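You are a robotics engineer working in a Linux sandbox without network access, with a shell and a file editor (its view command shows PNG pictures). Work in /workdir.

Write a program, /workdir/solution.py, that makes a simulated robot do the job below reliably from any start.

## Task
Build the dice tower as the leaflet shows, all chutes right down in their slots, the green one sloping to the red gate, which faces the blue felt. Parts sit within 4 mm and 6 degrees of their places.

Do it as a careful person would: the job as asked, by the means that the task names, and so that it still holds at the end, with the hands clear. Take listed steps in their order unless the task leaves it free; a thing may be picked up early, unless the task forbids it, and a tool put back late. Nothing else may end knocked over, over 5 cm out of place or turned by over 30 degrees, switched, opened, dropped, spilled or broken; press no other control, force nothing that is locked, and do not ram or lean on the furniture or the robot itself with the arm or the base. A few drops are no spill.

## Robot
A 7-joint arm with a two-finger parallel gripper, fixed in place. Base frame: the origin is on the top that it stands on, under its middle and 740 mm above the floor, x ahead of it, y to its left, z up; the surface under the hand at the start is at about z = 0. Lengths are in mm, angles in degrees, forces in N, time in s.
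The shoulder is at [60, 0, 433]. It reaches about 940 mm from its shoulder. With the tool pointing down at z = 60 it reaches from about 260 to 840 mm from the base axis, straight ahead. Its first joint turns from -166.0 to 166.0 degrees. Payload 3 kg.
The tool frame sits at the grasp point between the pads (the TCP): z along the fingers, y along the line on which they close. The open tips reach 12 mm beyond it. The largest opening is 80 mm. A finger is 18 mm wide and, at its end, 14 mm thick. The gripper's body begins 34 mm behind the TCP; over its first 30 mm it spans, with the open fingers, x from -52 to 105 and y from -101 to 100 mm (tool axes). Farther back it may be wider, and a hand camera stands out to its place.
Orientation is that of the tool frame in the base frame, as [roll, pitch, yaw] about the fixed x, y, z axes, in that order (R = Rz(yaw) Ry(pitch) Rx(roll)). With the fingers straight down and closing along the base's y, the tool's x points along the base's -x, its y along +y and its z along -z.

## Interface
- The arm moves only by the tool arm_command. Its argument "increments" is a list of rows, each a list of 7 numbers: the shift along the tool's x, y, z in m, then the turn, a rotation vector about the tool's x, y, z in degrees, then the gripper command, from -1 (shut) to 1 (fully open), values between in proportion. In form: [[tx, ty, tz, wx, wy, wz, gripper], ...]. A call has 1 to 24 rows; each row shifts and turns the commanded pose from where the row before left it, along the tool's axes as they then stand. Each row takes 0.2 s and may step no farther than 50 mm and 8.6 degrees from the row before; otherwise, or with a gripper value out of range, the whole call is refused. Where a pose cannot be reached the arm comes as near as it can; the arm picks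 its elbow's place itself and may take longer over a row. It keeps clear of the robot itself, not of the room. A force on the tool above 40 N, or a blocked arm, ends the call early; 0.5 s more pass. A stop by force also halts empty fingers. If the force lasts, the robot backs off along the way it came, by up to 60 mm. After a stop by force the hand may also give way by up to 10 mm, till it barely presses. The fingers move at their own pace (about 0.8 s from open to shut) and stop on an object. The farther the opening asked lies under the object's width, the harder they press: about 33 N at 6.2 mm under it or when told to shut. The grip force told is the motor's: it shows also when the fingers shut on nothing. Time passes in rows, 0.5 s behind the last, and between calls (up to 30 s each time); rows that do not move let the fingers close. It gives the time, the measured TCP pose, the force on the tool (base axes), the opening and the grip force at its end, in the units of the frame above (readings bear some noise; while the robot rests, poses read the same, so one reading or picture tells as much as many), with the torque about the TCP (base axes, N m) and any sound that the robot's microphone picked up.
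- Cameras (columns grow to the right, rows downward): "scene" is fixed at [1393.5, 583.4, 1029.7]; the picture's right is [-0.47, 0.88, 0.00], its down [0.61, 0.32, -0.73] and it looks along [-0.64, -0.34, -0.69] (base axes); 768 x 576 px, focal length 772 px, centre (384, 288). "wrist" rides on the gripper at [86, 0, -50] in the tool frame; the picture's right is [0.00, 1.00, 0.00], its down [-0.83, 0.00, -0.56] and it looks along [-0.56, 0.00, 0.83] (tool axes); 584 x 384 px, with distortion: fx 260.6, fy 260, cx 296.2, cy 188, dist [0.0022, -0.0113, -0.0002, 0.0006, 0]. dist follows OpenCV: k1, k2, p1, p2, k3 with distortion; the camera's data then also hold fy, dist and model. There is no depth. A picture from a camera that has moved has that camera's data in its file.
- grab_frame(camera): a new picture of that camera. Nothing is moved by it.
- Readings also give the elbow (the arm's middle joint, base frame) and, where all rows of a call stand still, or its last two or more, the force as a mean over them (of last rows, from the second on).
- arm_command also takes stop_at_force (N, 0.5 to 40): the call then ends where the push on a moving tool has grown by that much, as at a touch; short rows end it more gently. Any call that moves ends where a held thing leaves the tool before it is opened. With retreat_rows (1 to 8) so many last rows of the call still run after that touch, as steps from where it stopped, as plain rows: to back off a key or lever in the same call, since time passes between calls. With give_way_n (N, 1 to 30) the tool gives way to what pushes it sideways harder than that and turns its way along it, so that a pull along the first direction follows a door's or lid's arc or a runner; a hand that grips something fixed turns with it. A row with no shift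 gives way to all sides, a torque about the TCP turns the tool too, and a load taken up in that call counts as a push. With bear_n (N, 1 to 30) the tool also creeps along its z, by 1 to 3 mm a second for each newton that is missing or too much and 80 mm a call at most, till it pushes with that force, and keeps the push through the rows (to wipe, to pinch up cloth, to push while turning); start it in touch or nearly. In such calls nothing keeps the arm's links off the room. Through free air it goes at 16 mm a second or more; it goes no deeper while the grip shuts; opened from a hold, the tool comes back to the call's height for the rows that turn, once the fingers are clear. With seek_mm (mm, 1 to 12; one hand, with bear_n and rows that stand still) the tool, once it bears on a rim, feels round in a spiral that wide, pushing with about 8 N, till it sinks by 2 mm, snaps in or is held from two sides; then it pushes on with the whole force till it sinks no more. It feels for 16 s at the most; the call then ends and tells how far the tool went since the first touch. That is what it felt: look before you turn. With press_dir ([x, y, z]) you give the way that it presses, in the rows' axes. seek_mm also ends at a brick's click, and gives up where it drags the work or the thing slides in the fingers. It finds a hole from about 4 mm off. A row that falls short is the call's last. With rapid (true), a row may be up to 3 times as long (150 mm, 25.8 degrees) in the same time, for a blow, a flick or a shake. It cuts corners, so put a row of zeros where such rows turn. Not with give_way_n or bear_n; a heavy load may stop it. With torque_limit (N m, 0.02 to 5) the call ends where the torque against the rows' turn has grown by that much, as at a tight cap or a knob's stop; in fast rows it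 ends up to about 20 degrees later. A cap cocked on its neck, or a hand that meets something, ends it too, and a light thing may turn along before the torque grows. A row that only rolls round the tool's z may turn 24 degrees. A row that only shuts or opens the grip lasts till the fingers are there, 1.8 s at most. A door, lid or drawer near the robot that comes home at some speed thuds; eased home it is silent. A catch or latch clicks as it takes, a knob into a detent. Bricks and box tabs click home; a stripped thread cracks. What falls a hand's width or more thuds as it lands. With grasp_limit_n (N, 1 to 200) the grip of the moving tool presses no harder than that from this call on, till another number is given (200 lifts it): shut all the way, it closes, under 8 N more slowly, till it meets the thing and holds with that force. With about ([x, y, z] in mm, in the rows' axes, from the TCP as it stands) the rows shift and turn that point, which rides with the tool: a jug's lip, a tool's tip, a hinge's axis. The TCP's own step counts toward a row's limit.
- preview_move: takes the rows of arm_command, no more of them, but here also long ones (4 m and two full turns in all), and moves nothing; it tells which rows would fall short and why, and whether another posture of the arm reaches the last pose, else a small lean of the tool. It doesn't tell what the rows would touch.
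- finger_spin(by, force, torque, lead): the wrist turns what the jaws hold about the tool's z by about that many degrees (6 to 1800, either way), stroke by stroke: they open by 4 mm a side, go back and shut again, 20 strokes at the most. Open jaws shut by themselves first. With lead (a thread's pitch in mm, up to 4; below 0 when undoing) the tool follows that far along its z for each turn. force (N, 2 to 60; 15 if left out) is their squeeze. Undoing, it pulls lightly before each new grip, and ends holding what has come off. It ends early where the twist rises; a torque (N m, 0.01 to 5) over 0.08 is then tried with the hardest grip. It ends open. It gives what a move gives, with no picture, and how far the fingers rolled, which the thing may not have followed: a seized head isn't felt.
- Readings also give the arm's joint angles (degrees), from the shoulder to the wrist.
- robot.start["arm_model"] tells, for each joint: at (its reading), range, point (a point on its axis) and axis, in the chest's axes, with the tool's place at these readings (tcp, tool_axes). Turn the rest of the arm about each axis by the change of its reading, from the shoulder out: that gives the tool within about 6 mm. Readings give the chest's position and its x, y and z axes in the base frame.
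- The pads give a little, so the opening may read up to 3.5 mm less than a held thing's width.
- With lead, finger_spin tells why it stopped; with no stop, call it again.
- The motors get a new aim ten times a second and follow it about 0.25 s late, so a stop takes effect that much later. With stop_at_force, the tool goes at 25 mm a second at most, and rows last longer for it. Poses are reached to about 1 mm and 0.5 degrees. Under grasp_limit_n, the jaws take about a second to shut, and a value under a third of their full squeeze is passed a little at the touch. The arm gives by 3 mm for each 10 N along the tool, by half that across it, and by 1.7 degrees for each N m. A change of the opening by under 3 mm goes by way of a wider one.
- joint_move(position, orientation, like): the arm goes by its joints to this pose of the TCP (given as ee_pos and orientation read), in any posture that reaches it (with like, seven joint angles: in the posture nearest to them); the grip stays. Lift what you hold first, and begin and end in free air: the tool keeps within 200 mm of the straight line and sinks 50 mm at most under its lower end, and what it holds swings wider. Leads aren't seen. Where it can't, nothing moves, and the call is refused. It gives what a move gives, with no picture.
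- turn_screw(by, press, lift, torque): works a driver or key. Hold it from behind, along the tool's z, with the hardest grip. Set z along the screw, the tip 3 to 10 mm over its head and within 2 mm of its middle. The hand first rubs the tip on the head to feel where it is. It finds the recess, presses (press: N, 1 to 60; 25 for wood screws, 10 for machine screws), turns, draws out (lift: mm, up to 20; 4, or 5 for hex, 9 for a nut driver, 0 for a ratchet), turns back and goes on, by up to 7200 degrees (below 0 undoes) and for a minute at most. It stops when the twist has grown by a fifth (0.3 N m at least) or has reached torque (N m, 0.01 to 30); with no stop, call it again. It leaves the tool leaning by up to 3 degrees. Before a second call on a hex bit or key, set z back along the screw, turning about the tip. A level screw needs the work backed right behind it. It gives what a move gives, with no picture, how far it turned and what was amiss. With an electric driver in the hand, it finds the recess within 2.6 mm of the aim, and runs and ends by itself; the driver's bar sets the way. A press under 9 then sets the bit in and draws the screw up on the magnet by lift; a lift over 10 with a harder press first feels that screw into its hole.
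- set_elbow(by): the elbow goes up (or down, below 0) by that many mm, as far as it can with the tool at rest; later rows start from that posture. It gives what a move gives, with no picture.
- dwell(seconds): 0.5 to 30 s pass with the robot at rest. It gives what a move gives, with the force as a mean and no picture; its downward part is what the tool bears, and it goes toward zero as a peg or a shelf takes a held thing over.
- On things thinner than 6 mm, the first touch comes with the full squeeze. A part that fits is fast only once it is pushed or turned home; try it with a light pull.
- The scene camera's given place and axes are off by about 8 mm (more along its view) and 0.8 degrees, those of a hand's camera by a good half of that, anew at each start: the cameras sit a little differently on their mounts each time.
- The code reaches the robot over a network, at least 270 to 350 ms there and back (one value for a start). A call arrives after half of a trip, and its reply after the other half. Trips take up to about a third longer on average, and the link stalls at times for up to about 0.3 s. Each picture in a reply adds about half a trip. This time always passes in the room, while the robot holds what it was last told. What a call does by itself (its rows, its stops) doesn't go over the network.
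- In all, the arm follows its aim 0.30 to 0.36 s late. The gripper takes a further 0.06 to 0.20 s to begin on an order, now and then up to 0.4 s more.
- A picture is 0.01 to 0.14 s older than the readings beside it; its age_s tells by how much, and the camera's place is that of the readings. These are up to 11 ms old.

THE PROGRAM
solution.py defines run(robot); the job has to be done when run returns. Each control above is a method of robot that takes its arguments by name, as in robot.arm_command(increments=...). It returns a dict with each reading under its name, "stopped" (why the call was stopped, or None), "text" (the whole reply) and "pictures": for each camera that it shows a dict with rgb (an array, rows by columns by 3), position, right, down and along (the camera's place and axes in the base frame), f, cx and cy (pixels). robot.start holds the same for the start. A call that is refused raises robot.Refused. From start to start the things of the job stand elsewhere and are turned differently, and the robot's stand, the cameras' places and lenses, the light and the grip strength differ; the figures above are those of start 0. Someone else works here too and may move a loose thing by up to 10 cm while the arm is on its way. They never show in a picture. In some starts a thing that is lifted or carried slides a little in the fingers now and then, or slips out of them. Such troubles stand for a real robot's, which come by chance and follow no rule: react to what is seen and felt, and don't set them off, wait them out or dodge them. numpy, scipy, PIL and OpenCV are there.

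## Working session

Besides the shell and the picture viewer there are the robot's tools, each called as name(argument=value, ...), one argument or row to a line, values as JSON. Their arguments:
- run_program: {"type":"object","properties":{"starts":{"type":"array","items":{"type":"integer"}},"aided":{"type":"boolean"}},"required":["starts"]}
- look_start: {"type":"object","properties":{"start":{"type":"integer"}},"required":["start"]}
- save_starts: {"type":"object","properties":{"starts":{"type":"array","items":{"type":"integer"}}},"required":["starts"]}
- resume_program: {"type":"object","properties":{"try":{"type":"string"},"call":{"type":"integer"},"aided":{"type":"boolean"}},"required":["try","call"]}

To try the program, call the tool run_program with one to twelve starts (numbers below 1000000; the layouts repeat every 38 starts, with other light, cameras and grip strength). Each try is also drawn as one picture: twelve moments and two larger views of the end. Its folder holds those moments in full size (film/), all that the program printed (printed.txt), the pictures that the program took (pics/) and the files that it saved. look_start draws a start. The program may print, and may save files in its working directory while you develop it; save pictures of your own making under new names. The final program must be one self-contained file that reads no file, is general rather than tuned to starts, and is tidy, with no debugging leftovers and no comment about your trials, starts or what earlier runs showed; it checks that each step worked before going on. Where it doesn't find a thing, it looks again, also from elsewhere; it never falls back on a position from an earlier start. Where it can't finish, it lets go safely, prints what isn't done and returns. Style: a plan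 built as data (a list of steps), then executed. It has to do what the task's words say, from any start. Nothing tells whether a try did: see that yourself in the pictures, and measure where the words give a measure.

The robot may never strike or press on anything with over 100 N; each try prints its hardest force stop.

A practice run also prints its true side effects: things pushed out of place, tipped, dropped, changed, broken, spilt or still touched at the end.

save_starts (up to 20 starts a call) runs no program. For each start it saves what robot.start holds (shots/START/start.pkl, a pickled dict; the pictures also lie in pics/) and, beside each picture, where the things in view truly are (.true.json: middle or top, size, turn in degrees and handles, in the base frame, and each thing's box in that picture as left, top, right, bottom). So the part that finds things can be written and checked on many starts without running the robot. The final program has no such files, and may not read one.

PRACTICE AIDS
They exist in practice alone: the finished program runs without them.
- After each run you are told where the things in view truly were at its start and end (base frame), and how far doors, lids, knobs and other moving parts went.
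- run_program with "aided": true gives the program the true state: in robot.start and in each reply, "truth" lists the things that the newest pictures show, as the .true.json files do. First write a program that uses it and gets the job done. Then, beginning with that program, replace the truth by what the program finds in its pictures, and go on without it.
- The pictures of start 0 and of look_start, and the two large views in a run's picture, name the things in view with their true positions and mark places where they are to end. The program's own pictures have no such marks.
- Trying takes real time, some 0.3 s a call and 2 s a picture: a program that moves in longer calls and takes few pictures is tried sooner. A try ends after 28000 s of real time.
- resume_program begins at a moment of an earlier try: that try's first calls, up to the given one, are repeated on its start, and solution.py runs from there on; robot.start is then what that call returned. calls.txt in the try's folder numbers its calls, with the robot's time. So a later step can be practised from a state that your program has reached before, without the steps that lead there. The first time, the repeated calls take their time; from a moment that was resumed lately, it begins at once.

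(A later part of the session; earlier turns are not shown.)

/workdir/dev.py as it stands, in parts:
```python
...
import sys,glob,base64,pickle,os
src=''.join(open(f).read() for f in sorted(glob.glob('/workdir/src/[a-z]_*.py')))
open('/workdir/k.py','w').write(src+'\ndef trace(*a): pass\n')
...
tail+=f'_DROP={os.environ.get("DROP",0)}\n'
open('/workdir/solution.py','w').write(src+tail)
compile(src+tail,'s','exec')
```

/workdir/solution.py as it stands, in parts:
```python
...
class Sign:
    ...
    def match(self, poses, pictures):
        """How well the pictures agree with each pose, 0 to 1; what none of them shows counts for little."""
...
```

```bash
cd /workdir && cat src/j_* src/k_* dev_tail.py
```

```text
# ---------------------------------------------------------------------------------- building

RIM_GRIPS = [(shift(x, y, 26) @ rz(yaw + turn) @ DOWN, x / 600)
             for x, y, yaw in ((15, 47, 0), (15, -47, 0), (60, 47, 0), (60, -47, 0), (102, 0, 90)) for turn in (0, 180)]
# Moves of the base with their costs; those that leave it within 45 mm and 27 degrees of its place come first.
BASE_MOVES = sorted(((np.hypot(x, y) / 500 + abs(turn) / 300 + 0.15 * (np.hypot(x, y) > 45 or abs(turn) > 27),
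                      shift(x, y) @ rz(turn))
                     for x, y, turn in grid(span(60, 7), span(60, 7), (0, 13, -13, 26, -26, 40, -40, 55, -55, 70, -70))),
                    key=lambda option: option[0])


class Builder(Handler):
    """Puts the parts into the tower."""

    # ---- making room

    def reach_of(self, fittings, base):
        """How easily the arm gets to the hardest of some parts' places, with the base at a pose."""
        boxes, least = self.boxes(["base", *self.built, *(fitting.part for fitting in fittings)]), 1.0
        for fitting in fittings:
            best = 0.0
            for path in self.paths(fitting, fitting.grips[0].pose, base @ TOWER):
                if best < least:
                    best = usable_postures([path[0], path[-1]], boxes, finger_balls(14), 8.0)[1].max(initial=best)
            least = min(least, best)
        return least

    def base_fits(self, target):
        """Whether the base can slide to a pose without touching anything or nearing the table's front edge."""
        base, table = self.things["base"].pose, inv(self.table_frame())
        rim = np.array([apply(between(base, target, share), border(105, 50, 8, 9).tolist() + grid(
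            (-105, 105), (-50, 50), 8).tolist()) for share in np.linspace(0, 1, 7)])
        room = box_clearance(np.pad(rim, ((0, 0), (0, 0), (0, 1))), self.boxes(["base", *self.built]) + STAND)
        return room.min() >= min(room[0], 12) and (table @ target)[1, 3] >= min((table @ base)[1, 3] - 5, -40)

    def base_grip(self, target):
        """A grip on the rim of the base's felt tray that can slide it to a pose: the tool's path and first posture."""
        base, best, choice = self.things["base"].pose, -np.inf, None
        for grip, cost in RIM_GRIPS:
            slide = [between(base, target, share) @ grip for share in np.linspace(0, 1, 4)]
            path = [up(50) @ slide[0], *slide, up(50) @ slide[-1]]
            value, _, q = best_posture([path], self.boxes(["base", *self.built]), self.hand.q, finger_balls(24), 8.0)
            if value - cost > best and rate(q[None], path[:2], self.boxes(["base"]), finger_balls(24))[0] > 0:
                best, choice = value - cost, (grip, q)
        return choice

    def slide_base(self, target, grip, q):
        """Takes the base by its rim and slides it on the table."""
        hand, base = self.hand, self.things["base"]
        self.go(q)
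        hand.set_jaws(24)
        if not self.confirm_base(self.picture()):
            self.locate("base")
            raise Trouble("the base has moved")
        self.way_out = [up(50) @ base.pose @ grip]
        hand.move(up(25) @ base.pose @ grip, mm=10)
        if hand.feel(base.pose @ grip, force=8, mm=3):
            raise Trouble("the fingers met something at the base")
        hand.set_jaws(0)
        trace("closed on rim", hand.opening)
        if abs(hand.opening - 5.5) < 2.5:
            hand.feel(*(between(base.pose, target, share) @ grip for share in np.linspace(0, 1, 6)[1:]), force=20, mm=3)
            self.set_pose("base", level(hand.aim @ inv(grip)))
        hand.set_jaws(24)
        self.way_out = [up(50) @ hand.aim]
        self.leave()
        if not self.measure("base", [self.picture()], (3, 3, 0, 0, 0, 2), 0.5):
            self.locate("base")

    def make_room(self, fittings):
        """Turns and shifts the base, as little as will do, if the arm cannot get at the places of these parts."""
        for _ in range(3):
            base = self.things["base"].pose
            now = self.reach_of(fittings, base)
            trace("reach", now)
            if now > 0.4:
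                return
            best, choice = now + 0.1, None
            for cost, move in BASE_MOVES:
                if 0.7 - cost < best:
                    break
                if self.base_fits(base @ move):
                    ease = self.reach_of(fittings, base @ move)
                    grip = self.base_grip(base @ move) if min(ease, 0.7) - cost > best else None
                    if grip:
                        best, choice = min(ease, 0.7) - cost, (base @ move, *grip)
            if choice is None:
                break
            trace("slide base", untwist(inv(base) @ choice[0]), best)
            self.slide_base(*choice)
        if self.reach_of(fittings, self.things["base"].pose) <= 0:
            raise Trouble("the arm cannot get at the tower")

    # ---- picking

    def view_plate(self, part):
        """Measures a plate where it stands, and which way round; returns the picture if it is there."""
        height = part.shape.middle[2] * 2
        yaw = heading(part.pose[:3, 0])
        picture = self.look(apply(part.pose, (0, 0, height * 0.62)),
                            [yaw + turn for turn in (55, 125, -55, -125, 80, -100, 100, -80)],
                            (42, 52), (190, 230) if height > 100 else (140, 180), part)
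        poses = [part.pose @ rz(turn) for turn in (0, 180)[:1 + (part.shape is SIDE_WALL)]]
        pose, quality = best_fit([picture], part, poses, self.known([part.name]), [(4, 3, 0.1, 0.2, 0.1, 1.2)])
        if quality < 0.45:
            return None
        part.pose = pose
        return picture

    def view_crown(self, crown):
        centre = apply(crown.pose, crown.shape.middle)
        picture = self.look(centre, outward(centre, 0, 40, -40, 80, -80, 120, -120, 180), (70, 58, 45), (160, 200, 260), crown)
        return picture if self.measure("crown", [picture], (2.5, 2.5, 0.3, 0, 0, 2), 0.45) else None

    def find(self, part):
        """Returns a close picture of a part where it waits, or None; looks further round if it has been moved."""
        if part.shape is not CROWN:
            picture = self.view_plate(part)
            if picture is None and part.name in self.racked:
                self.locate(RACKS[part.name][0])
                picture = self.view_plate(part)
            return picture
        picture = self.view_crown(part) if part.pose is not None else None
        for name in ("crown", "wall tray", "base", "chute tray"):
            pose = self.things[name].pose
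            if picture is None and pose is not None and self.spot_crown(self.overview(pose[:3, 3]), pose[:3, 3], 300):
                picture = self.view_crown(part)
        return picture

    def pick(self, part, fitting):
        """Takes a part from where it stands ready; if it is not there or cannot be taken, it counts as astray."""
        picture = None
        with contextlib.suppress(OutOfReach):
            picture = self.find(part)
        choice = picture and self.choose_grip(part, fitting.grips, fitting)
        if choice:
            self.take(part, *choice, [picture])
            return
        self.astray[part.name] = (self.tower if part.pose is None else part.pose)[:3, 3]
        self.make_room([fitting])
        raise Trouble(f"the {part.name} does not stand ready")

    # ---- placing

    def aim_at(self, part, fitting, seat, picture):
        """Where a picture from the hand shows the seat to be, or None if the tower has moved."""
        self.check_hold(part, picture)
        seen = self.confirm_base(picture)
        place = self.tower @ seat
        offsets = []
        for name in fitting.guides:
            wall = self.things[name]
            seen |= self.measure(name, [picture], (0.4, 0.4, 0.1, 0.8, 0.2, 0.5), 0.55, (0, 0, TAB))
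            offsets.append(apply(wall.pose, Z * (seat @ shift(*part.shape.middle))[2, 3]))
            trace("wall", name, untwist(inv(self.tower) @ wall.pose)[[0, 1, 5]], apply(inv(self.tower), offsets[-1]))
        if not seen:
            return None
        if offsets:
            middle = apply(inv(self.tower), np.mean(offsets[:2], 0))
            if len(offsets) > 2:
                middle[0] = apply(inv(self.tower), np.mean(offsets[2:], 0))[0]
            place = self.tower @ shift(*middle[:2]) @ seat
        return place

    def carry(self, part, fitting):
        """Brings the held part to the mouth of its seat; returns the seat and the hand's error there."""
        hand = self.hand
        for _ in range(3):
            seat = fitting.seats[self.bring(part, fitting)]
            place = self.aim_at(part, fitting, seat, self.picture())
            if place is not None:
                way = [shift(*self.tower[:3, :3] @ offset) @ place @ inv(part.pose) for offset in fitting.approach]
                self.way_out = way[1::-1]
                if hand.feel(way[1], force=5, mm=4):
                    raise Trouble(f"the {part.name} met something on its way")
                if hand.feel(way[2], force=5, mm=2.5):
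                    hand.move(shift(*4 * place[:3, 2]) @ hand.aim)
                hand.rest()
                picture = self.picture()
                place = self.aim_at(part, fitting, seat, picture)
                if place is not None:
                    return place, self.hand_error(part, picture)
                self.leave()
            self.locate("base")
        raise Trouble("the base does not stay in its place")

    def press(self, part, fitting, turn, along):
        """Presses on a plate's top edge, so far from its middle, with the shut fingertips; tells how high it stands."""
        hand = self.hand
        grip = part.pose @ frame(turn, part.shape.middle * 2 + along * X - turn @ fingertip(turn)) @ frame(turn.T)
        over = [grip @ up(height) @ frame(turn) for height in (22, 6, -6, 50)]
        rise = (inv(part.pose) @ over[0])[2, 3] - (inv(part.pose) @ hand.aim)[2, 3]
        hand.move(shift(*rise * part.pose[:3, 2]) @ hand.aim, over[0], mm=6)
        self.way_out = over[3:]
        hand.set_jaws(0)
        if not hand.feel(over[1], force=fitting.force, mm=2.5):
            hand.feel(over[2], force=fitting.force)
        trace("press", along, (inv(grip) @ hand.pose)[2, 3])
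        return (inv(grip) @ hand.pose)[2, 3]

    def press_home(self, part, fitting):
        """Presses a plate down till the depth of the touch shows that it is home; if it is cocked, on either end."""
        if abs((inv(part.pose) @ self.hand.aim)[1, 1]) < 0.9:
            paths = [[part.pose @ up(height) @ grip.pose for height in (75, 35)] for grip in fitting.grips]
            _, _, q = best_posture(paths, self.boxes([part.name]), self.hand.q, NO_LOAD)
            if q is not None:
                self.go(q)
        turn = (inv(part.pose) @ self.hand.aim)[:3, :3]
        height = self.press(part, fitting, turn, 0)
        if height > 3:
            for along in (14, -14, 14, 0):
                height = self.press(part, fitting, turn, along)
        if height < -4:
            self.built.remove(part.name)
            self.astray[part.name], part.pose = part.pose[:3, 3], None
            raise Trouble(f"the {part.name} is gone from its place")
        if height > 3:
            raise Trouble(f"the {part.name} is not home")
        self.leave()
        self.measure(part.name, [self.picture()], (0.5, 0.5, 1, 1, 0.5, 0.5), 0.4)

    def check_crown(self, crown):
        """Sees that the crown sits right down on the walls."""
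        self.leave()
        seat = crown.pose
        seen = self.measure(crown.name, [self.picture()], (1, 1, 4, 2, 2, 1), 0.4)
        distance, angle = gap(seat, crown.pose)
        trace("crown", seen, distance, angle)
        if not seen or distance > 4 or angle > 4:
            self.built.remove(crown.name)
            self.astray[crown.name] = seat[:3, 3]
            raise Trouble("the crown does not sit")

    def install(self, name):
        part, fitting = self.things[name], FITTINGS[name]
        for _ in range(3):
            if name in self.astray:
                self.rescue(part)
        if name in self.astray:
            raise Trouble(f"the {name} cannot be stood up")
        if name not in self.built:
            if not part.held:
                self.pick(part, fitting)
            place, error = self.carry(part, fitting)
            self.feel_in(part, fitting, place, error)
            self.release(part, place, shift(*75 * place[:3, 2]) @ self.hand.aim)
            self.built.append(name)
        if part.shape is CROWN:
            self.check_crown(part)
        else:
            self.press_home(part, fitting)

    # ---- when something has gone wrong

    def recover(self, afresh):
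        """Gets the hand into free air and notes a lost part; for a fresh start, a held one is set down."""
        self.hand.rest()
        part = self.in_hand()
        if part and self.hand.opening < 2:
            self.astray[part.name] = apply(self.hand.pose @ part.pose, part.shape.middle)
            part.pose, part.held = None, False
        self.leave()
        if afresh and self.in_hand():
            self.put_down(part, self.berths(part))

    def stand_down(self):
        """Leaves the hand empty and clear of the work."""
        hand = self.hand
        try:
            self.recover(afresh=True)
        except Trouble:
            if self.in_hand():
                hand.feel(up(-hand.aim[2, 3]) @ hand.aim, force=4, mm=3)
                hand.set_jaws(hand.opening + 20)
        hand.move(up(60) @ hand.aim)


# ------------------------------------------------------------------------------------ the plan

Step = namedtuple("Step", "title action arguments")

ATTEMPTS = 7
CHUTES = [FITTINGS[name] for name in ("green chute", "first yellow chute", "second yellow chute")]

PLAN = [
    Step("find the kit", Builder.survey, ()),
    Step("measure the camera's mount", Builder.calibrate_camera, ()),
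    Step("set the base to hand", Builder.make_room, (CHUTES,)),
    Step("stand the first side wall", Builder.install, ("first side wall",)),
    Step("stand the second side wall", Builder.install, ("second side wall",)),
    Step("keep the base to hand", Builder.make_room, (CHUTES,)),
    Step("slide in the green chute", Builder.install, ("green chute",)),
    Step("slide in the middle chute", Builder.install, ("first yellow chute",)),
    Step("slide in the top chute", Builder.install, ("second yellow chute",)),
    Step("stand the red gate wall", Builder.install, ("red wall",)),
    Step("stand the blue wall", Builder.install, ("blue wall",)),
    Step("put on the crown", Builder.install, ("crown",)),
]


def carry_out(builder, step):
    """Tries a step till it works, a few times at the most; tells whether it did."""
    for attempt in range(ATTEMPTS):
        try:
            if attempt:
                builder.recover(afresh=attempt % 2 == 0)
            step.action(builder, *step.arguments)
            return True
        except Trouble as trouble:
            print(f"Trying to {step.title}: {trouble}.")
    return False


def run(robot):
    builder = Builder(robot)
    for index, step in enumerate(PLAN):
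        if not carry_out(builder, step):
            carry_out(builder, Step("stand down", Builder.stand_down, ()))
            print("Not done: " + ", ".join(left.title for left in PLAN[index:]) + ".")
            return
    print("The dice tower is built.")


# ======== dev wrapper ========
import pickle, base64, os, sys, time as _time, traceback
np.set_printoptions(precision=2, suppress=True, linewidth=250)
_OFF = 0
_S = dict(calls=0, pics=0, fits=0, B=None, t0=_time.time())
def _fmt(a):
    if isinstance(a, (float, np.floating)): return f"{a:.2f}"
    if isinstance(a, (list, tuple)): return "[" + " ".join(_fmt(x) for x in a) + "]"
    return str(a)
def trace(*a):
    with open("trace.txt", "a") as f: f.write(f"[{_S['calls']}] " + " ".join(_fmt(x) for x in a) + "\n")
class _Count:
    def __init__(s, r): s._r = r; s.start = r.start; s.Refused = r.Refused
    def __getattr__(s, n):
        f = getattr(s._r, n)
        def g(**k):
            _S['calls'] += 1
            if _time.time() - _S['t0'] > 2700: raise RuntimeError('dev time limit')
            try: r = f(**k)
            except s.Refused as e:
                _S['calls'] -= 1
                trace('REFUSED', n, str(e), np.array(_S.get('q', [0])), np.array(k.get('like', [0]))); raise
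            _S['q'] = r.get('joint angles', _S.get('q')); _S['text'] = r.get('text')
            if r.get('stopped'): trace('STOP', n, r['stopped'][:60], r.get('ft_force'), r.get('wrist_torque')); open('stops.txt', 'a').write(r['text'] + '\n\n')
            _S['t'] = r.get('time'); _S['f'] = r.get('ft_force'); _S['tq'] = r.get('wrist_torque')
            if 'truth' in r: _S['truth'] = r['truth']
            if n == 'joint_move': trace('  hop', np.array(r['joint angles']), np.array(r['ee_pos']), r['grip_width'], r['time'])
            for key in r:
                if 'sound' in key or 'micro' in key or 'heard' in key: trace('SOUND', key, r[key])
            return r
        return g
_pic0 = Room.picture
def _pic(self, camera="wrist", data=None):
    d = data or self.hand.robot.grab_frame(camera=camera)["pictures"][camera]
    p = _pic0(self, camera, d); p.n = _S['pics'] = _S['pics'] + 1
    trace('pic', p.n, camera)
    T = _S.get('truth')
    if T is not None:
        T = T['things'] if isinstance(T, dict) else T
        for t in self.things.values():
            if t.held and T:
                est = apply(t.seen_at(p), t.shape.middle)
                b = min(T, key=lambda e: np.linalg.norm(np.array(e['centre']) - est))
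                trace('  TRUTH held', b['name'], 'err(tool)', (np.array(b['centre']) - est) @ self.hand.pose[:3, :3], 'tilt', b['tilt'], 'est', np.degrees(np.arccos(t.seen_at(p)[2, 2])), 'yaw', b['yaw'], 'est', heading(t.seen_at(p)[:3, 0]))
    pickle.dump(dict(data={k: v for k, v in d.items() if k != 'rgb'}, png=cv2.imencode('.png', np.asarray(d['rgb']))[1], camera=camera, q=self.hand.q, opening=self.hand.opening, corr=self.correction[camera].copy(), white=p.white,
                     things={n: (t.pose, t.held) for n, t in self.things.items()}, pose=self.hand.pose, truth=T), open(f"p{p.n:03d}.pkl", "wb"))
    return p
Room.picture = _pic
_fit0 = fit
def fit(pictures, thing, others, doubt, pivot=(0, 0, 0), **k):
    before = thing.pose
    r = _fit0(pictures, thing, others, doubt, pivot, **k)
    _S['fits'] += 1
    trace('  fit', _S['fits'], thing.name, 'held' if thing.held else '', 'pics', [getattr(p, 'n', 0) for p in pictures], f"q {r.quality:.2f} n {r.count}", r.moved, r.spread)
    with open("fits.pkl", "ab") as f:
        pickle.dump(dict(id=_S['fits'], name=thing.name, held=thing.held, before=before, after=thing.pose, pics=[getattr(p, 'n', 0) for p in pictures], corr=pictures[0].correction.copy(), doubt=doubt, pivot=pivot, others=[(o.name, o.pose, o.held) for o in others if o is not thing]), f)
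    return r
def _state(B):
    d = {k: v for k, v in B.__dict__.items() if k not in ('hand', 'things', 'scene_pictures')}
    return dict(d=d, things={n: {k: v for k, v in t.__dict__.items() if k != 'shape'} for n, t in B.things.items()}, aim=B.hand.aim, jaws=B.hand.jaws, calls=_S['calls'], pics=_S['pics'], fits=_S['fits'])
def _wrap(i, step):
    def action(B, *a):
        if _RESUME is not None and i < _RESUME['step'] + _OFF: return
        if _RESUME is not None and not _S.get('loaded'):
            _S['loaded'] = True
            B.__dict__.update(_RESUME['d'])
            for n, v in _RESUME['things'].items(): B.things[n].__dict__.update(v)
            B.hand.aim, B.hand.jaws = B.hand.pose if _RESUME['aim'] is None else _RESUME['aim'], _RESUME['jaws']
            _S.update(calls=_RESUME['calls'], pics=_RESUME['pics'], fits=_RESUME['fits'])
            if B.in_hand() and B.hand.opening < 2: B.recover(False)
        if i > _LAST: return
        if not os.path.exists(f"ck{i}.pkl"):
            B.hand.rest()
            pickle.dump(dict(_state(B), step=i), open(f"ck{i}.pkl", "wb"))
        trace('==== step', i, step.title, 't', _S.get('t'), 'cpu', _time.process_time())
        try: return step.action(B, *a)
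        except Exception as e:
            trace('TROUBLE', repr(e) if isinstance(e, Trouble) else traceback.format_exc()); open('stops.txt', 'a').write(str(_S.get('text')) + '\n\n'); raise
    return step._replace(action=action)
PLAN = [_wrap(i, s) for i, s in enumerate(PLAN)]
_run0 = run
_rec0 = Builder.recover
def _rec(self, afresh):
    trace('NOTE recover', afresh)
    try: _rec0(self, afresh)
    except Trouble as e: trace('TROUBLE in recover', repr(e)); raise
Builder.recover = _rec
_go0 = Room.go
def _go(B, q):
    part = B.in_hand()
    if _DROP and 'drops' not in _S:
        rng = _S['rng'] = np.random.default_rng(int(abs(B.hand.robot.start['ee_pos'][0]) * 100) + int(abs(B.hand.robot.start['pictures']['scene']['position'][0]) * 100))
        _S['drops'] = list(rng.choice(list(FITTINGS), _DROP, replace=False)) if isinstance(_DROP, int) else list(_DROP)
    if _DROP and part and part.name in _S['drops']:
        _S['drops'].remove(part.name); hand = B.hand; rng = _S['rng']
        way = [hand.q] + (route(hand.q, q, B.boxes(), B.load(), 30.) or route(hand.q, q, B.boxes(), B.load(), 15.))
        u = rng.uniform(0.05, .95) * (len(way) - 1); i = int(u)
        for w in way[1:i + 1]: hand.hop(w)
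        hand.hop(way[i] + (way[i + 1] - way[i]) * (u - i))
        d = unit((tool_pose(way[i + 1]) - hand.aim)[:3, 3] * [1, 1, 0]); hand.jaws = 0.
        hand.follow([shift(*d * k) @ hand.aim for k in (8, 16, 24, 24)]); hand.rest(1.5); hand.set_jaws(0)
        trace('NOTE TESTDROP', part.name, hand.aim[:3, 3]); raise Trouble('test drop')
    _go0(B, q)
Room.go = _go
def run(robot):
    _run0(_Count(robot))
```

```bash
cd /workdir && cp -r src src_v7 && cat > final.py <<'EOF'
"""final.py: builds the clean solution.py"""
import glob,re,ast
src=''.join(open(f).read() for f in sorted(glob.glob('/workdir/src/[a-z]_*.py')))
src=''.join(l for l in src.splitlines(True) if not re.match(r'\s*trace\(.*\)\s*$',l))
assert 'trace' not in src
src=re.sub(r'\n{4,}','\n\n\n',src)
src=re.sub(r'\n\n\n(    )',r'\n\n\1',src)
tree=ast.parse(src)
names=[n.id for n in ast.walk(tree) if isinstance(n,ast.Name) and isinstance(n.ctx,ast.Load)]+[n.attr for n in ast.walk(tree) if isinstance(n,ast.Attribute)]
for n in ast.walk(tree):
    if isinstance(n,(ast.FunctionDef,ast.ClassDef)) and n.name not in names and not n.name.startswith('__') and n.name!='run': print('unused def',n.name)
    if isinstance(n,ast.Name) and isinstance(n.ctx,ast.Store) and n.id not in names and n.id!='_': print('unused name',n.id,n.lineno)
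    if isinstance(n,ast.FunctionDef):
        loads={m.id for m in ast.walk(n) if isinstance(m,ast.Name) and isinstance(m.ctx,ast.Load)}
        for m in ast.walk(n):
            if isinstance(m,ast.Name) and isinstance(m.ctx,ast.Store) and m.id not in loads and m.id!='_': print('unused local',n.name,m.id,m.lineno)
        for a in n.args.args:
            if a.arg not in loads and a.arg!='self': print('unused arg',n.name,a.arg)
open('/workdir/solution.py','w').write(src)
print(len(src.splitlines()),'lines; longest',max(map(len,src.splitlines())))
EOF
python3 final.py && cp solution.py final_v7.py && python3 -c "import solution" && cat rep.py rep2.py st.py rsim.py show.py
```

```text
2104 lines; longest 131
"""rep.py run-prefix: one block per start"""
import sys,glob,re,numpy as np
for d in sorted(glob.glob(f'/workdir/runs/{sys.argv[1]}*'),key=lambda d:int(re.findall(r'start(\d+)',d)[0])):
    s=int(re.findall(r'start(\d+)',d)[0]); out=[]; feels=0; t=''
    for l in open(d+'/trace.txt'):
        l=l.rstrip()
        if '====' in l:
            if feels>1: out.append(f'hops{feels}')
            feels=0; t=l.split(' t ')[1]; out.append('|'+l.split()[3])
        elif '] feel' in l: feels+=1
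        elif 'TRUTH' in l:
            e=np.array(re.findall(r'err\(tool\) \[(.*?)\]',l)[0].split(),float); tl=re.findall(r'tilt (\S+) est (\S+)',l)[0]
            if np.abs(e).max()>2.4 or abs(float(tl[0])-float(tl[1]))>1.2: out.append(f'SLIDE{l.split()[0]}{e.round(1).tolist()} tilt {tl[0]}/{tl[1]}')
        elif 'TROUBLE' in l or 'SOUND' in l or 'NOTE' in l or ('STOP' in l and 'force on the tool changed' not in l): out.append(l[:150])
        elif 'slide base' in l: out.append('shift')
        elif 'spot' in l and float(l.split()[-1])<(.7 if 'leaflet' in l else .8): out.append(l)
    if feels>1: out.append(f'hops{feels}')
    print(s,f'(L{s%38})',' '.join(out),'t',t,'::',open(d+'/printed.txt').read().strip()[:300])
"""rescue report"""
import sys,glob,re
for d in sorted(glob.glob(f'/workdir/runs/{sys.argv[1]}*'),key=lambda d:int(re.findall(r'start(\d+)',d)[0])):
    s=int(re.findall(r'start(\d+)',d)[0]); out=[]; on=False; feels=0
    for l in open(d+'/trace.txt'):
        l=l.rstrip(); w=l.split(); c=w[0]
        if '====' in l:
            if on and w[3]!=step: on=False; out.append('DONE')
            step=w[3]
        if 'TESTDROP' in l or 'left the tool' in l and 'STOP' in l: on=True; out.append(f'\n   {c} step {step} '+' '.join(w[2:6]))
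        if not on: 
            if 'TROUBLE' in l: out.append('\n   other '+l[:90])
            continue
        if '] feel' in l: feels+=1; continue
        if feels>1: out.append(f'feels{feels}')
        feels=0
        if w[1]=='seek': out.append('s'+re.findall(r'\d\.\d\d',l)[0])
        elif w[1]=='inspect': out.append('I'+re.sub(r' +',' ',l.split('inspect ')[1]))
        elif w[1]=='grip': out.append('-' if 'None' in l else 'G'+l.split(']')[2].split('[')[0].strip().replace(' ','/'))
        elif w[1]=='closed': out.append('c'+w[2])
        elif w[1]=='touched': out.append('touch')
        elif w[1]=='put': out.append('TOWER' if w[3]=='True' else 'RACK' if float(w[4]) else 'UP' if abs(float(w[-1][:-1] or w[-2]))>.9 else 'LYING')
        elif 'TROUBLE' in l and 'test drop' not in l: out.append(c+'!'+l.split("('")[-1][:50])
    print(s,f'(L{s%38})',' '.join(out),'\n   =>',open(d+'/printed.txt').read().strip().split('\n')[-1][:60])
"""offline Builder from a checkpoint / picture state"""
from show import *
np.set_printoptions(precision=2,suppress=True,linewidth=200)
class Dummy:
    class Refused(Exception): pass
    def __init__(s,q,w):
        p=tool_pose(q); s.start={'ee_pos':p[:3,3],'orientation':Rotation.from_matrix(p[:3,:3]).as_euler('xyz',degrees=True),'joint angles':q,'grip_width':w}
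def state(run,step,pic):
    d=rundir(run); ck=pickle.load(open(f'{d}/ck{step}.pkl','rb')); x=pickle.load(open(f'{d}/p{pic:03d}.pkl','rb'))
    B=Builder(Dummy(x['q'],x['opening'])); B.__dict__.update(ck['d'])
    for n,(pose,held) in x['things'].items(): B.things[n].pose,B.things[n].held=pose,held
    return B
"""offline rescue: rsim.py real|flat indices"""
import sim,k
from sim import *
from dset import drops
import re
class Fake2(Fake):
    def arm_command(s,increments,**kw):
        p=tool_pose(s.q); part=s.B.in_hand()
        for r in increments:
            p=p@twist(np.r_[np.array(r[:3])*1000,r[3:6]]); s.q=track([s.q],p,20)[0][0]; s.w=max((r[6]+1)*40,s.thick); s.chk(s.q[None])
            if part and kw.get('stop_at_force') and (p[:3,:3]@r[:3])[2]<0:
                pts=apply(p@part.pose,part.shape.points)
                if pts[:,2].min()<s.B.ground(pts.mean(0))-.3 and not s.infeel: return dict(s.reply(),stopped='force')
        return s.reply()
class Sim2(Sim):
    def seek(s,part,last):
        part.pose=s.true if part.pose is None else part.pose
        c=apply(part.pose,part.shape.middle); n=0
        for t,e,d in CLOSE_VIEWS:
            with contextlib.suppress(OutOfReach): s.look(c,outward(c,*t),e,d); n+=1
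        if n<2: raise Trouble('views')
        return []
    def take(s,part,grip,*a):
        s.hand.robot.thick=grip.width; s.hand.robot.infeel=False; return super().take(part,grip,*a)
    def feel_in(s,*a):
        s.hand.robot.infeel=True; super().feel_in(*a); s.hand.robot.infeel=False
ORDER=list(FITTINGS)
def prepare(n,name):
    R_=Fake2(n); B=setup(n,Sim2,R_); R_.B=B; R_.thick=5; R_.infeel=False
    B.hand.hop(np.r_[heading(B.tower[:3,3]-SHOULDER),RAISED])
    B.make_room(CHUTES)
    for o in ORDER[:ORDER.index(name)+1]:
        if o in B.racked: B.racked.remove(o); B.slots[o]=B.things[o].pose
        if o!=name: B.things[o].pose=B.tower@FITTINGS[o].seats[0]; B.built.append(o)
    B.things[name].pose=None
    return B
def attempt(tag,B,name,pose):
    t0=time.time(); B.true=pose; B.astray[name]=pose[:3,3]; notes.clear(); c=apply(pose,SHAPES[name].middle)
    try: B.install(name); out='ok'
    except Trouble as e: out='!! '+str(e)
    txt=' '.join(((f'G(w{a[3]:.0f} {a[4]:.2f})' if a[3] else '-') if a[0]=='grip' else 'TOWER' if a[1] else 'RACK' if a[2] else 'UPRIGHT' if a[4][2]>.9 else 'LYING') for a in notes)
    print(tag,name[:13],c.round(),'r%.0f'%np.hypot(*c[:2]),'z:',pose[2,:3].round(2).tolist(),out,txt,'%.0fs'%(time.time()-t0),flush=True)
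k.trace=lambda *a: notes.append(a) if a[0] in('grip','put down') else None
if __name__=='__main__':
  if sys.argv[1]=='real':
    D=drops(); F=pickle.load(open('fallen.pkl','rb'))
    for i in map(int,sys.argv[2:]):
        if i not in F: continue
        r=D[i]; n=int(re.findall(r'start(\d+)',r['d'])[0])%38; B=prepare(n,r['name']); pose=F[i]
        if not B.is_clear(apply(pose,SHAPES[r['name']].points)+1.5*Z,r['name']): print(i,'collides'); continue
        attempt(f'{i} L{n}',B,r['name'],pose)
  else:
    for i in map(int,sys.argv[2:]):
        rng=np.random.default_rng(i); n=i%38; name=ORDER[i%8]; B=prepare(n,name); sh=SHAPES[name]
        a=(B.slots.get(name) if name!='crown' else L[n]['crown'])[:3,3]; b=B.tower[:3,3]
        for _ in range(999):
            spot=(a+(b-a)*rng.uniform()+rng.normal(0,60,3))*[1,1,0]
            st=rng.choice(lying(sh)+([DOWN,np.eye(4)] if sh is CROWN else []))
            half=np.abs(st[:3,:3])@sh.half
            pose=shift(*spot[:2],B.ground(spot)+half[2])@rz(rng.uniform(0,360))@st@shift(*-sh.middle)
            P=apply(pose,sh.points)
            if B.is_clear(P+.7*Z,name) and box_clearance(np.pad(P,((0,0),(0,1)))[None],STAND)[0]>0 and apply(inv(B.table_frame()),P)[:,1].min()>-170: break
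        attempt(f'{i} L{n}',B,name,pose)
"""show.py run f12 p7 ... : overlays of fits / plain pictures"""
import sys,glob,pickle
from k import *
def rundir(r): return glob.glob(f'/workdir/runs/{r}*')[0]
def getpic(d,n,corr=None):
    x=pickle.load(open(f'{d}/p{n:03d}.pkl','rb')); data=dict(x['data'],rgb=cv2.imdecode(x['png'],1))
    p=Picture(data,x['corr'] if corr is None else corr,x['q'],x['opening'],x['camera']=='wrist',x['white']); p.x=x; p.n=n; return p
def getfits(d):
    out={}
    with open(f'{d}/fits.pkl','rb') as f:
        while True:
            try: x=pickle.load(f); out[x['id']]=x
            except EOFError: return out
def mk(name,pose,held):
    t=Thing(name,SHAPES[name],pose); t.held=held; return t
def draw(p,things=(),others=(),S=1.6,gamma=.75):
    im=cv2.resize((255*(p.rgb[:,:,::-1]/255)**gamma).astype(np.uint8),None,fx=S,fy=S,interpolation=cv2.INTER_CUBIC)
    for t in things:
        e=find_edges(p,t,list(others),np.zeros(3),3)
        if e is None: continue
        miss,w=nearest_steps(e,np.zeros(len(e.pixels)),.8)
        for u,m,ww in zip(e.pixels,miss,w):
            cv2.circle(im,tuple(np.round(((u+.5)*S-.5)*8).astype(int).tolist()),7,(0,255,0) if ww>.25 else (255,0,255),-1,cv2.LINE_AA,3)
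    if p.tool is not None: im=im[::-1,::-1].copy()
    else: im=cv2.resize(im,(int(584*S),int(384*S)))
    cv2.putText(im,str(p.n),(5,25),0,.8,(0,255,255),2)
    return im
def tile(ims,name='v/a.jpg',cols=None):
    cols=cols or (1 if len(ims)==1 else 2 if len(ims)<=4 else 3)
    ims=ims+[np.zeros_like(ims[0])]*(-len(ims)%cols)
    cv2.imwrite('/workdir/'+name,np.vstack([np.hstack(ims[i:i+cols]) for i in range(0,len(ims),cols)]))
if __name__=='__main__':
    d=rundir(sys.argv[1]); ims=[]; S=1.4 if len(sys.argv)<=6 else 1.0
    for a in sys.argv[2:]:
        if a[0]=='f':
            F=getfits(d); fs=[F[int(i)] for i in a[1:].split(',')]; f=fs[0]
            ims.append(draw(getpic(d,f['pics'][-1],f['corr']),[mk(g['name'],g['after'],g['held']) for g in fs],[mk(*o) for o in f['others'] if o[0] not in [g['name'] for g in fs]],S))
        else: ims.append(draw(getpic(d,int(a[1:])),S=S))
    tile(ims)
```

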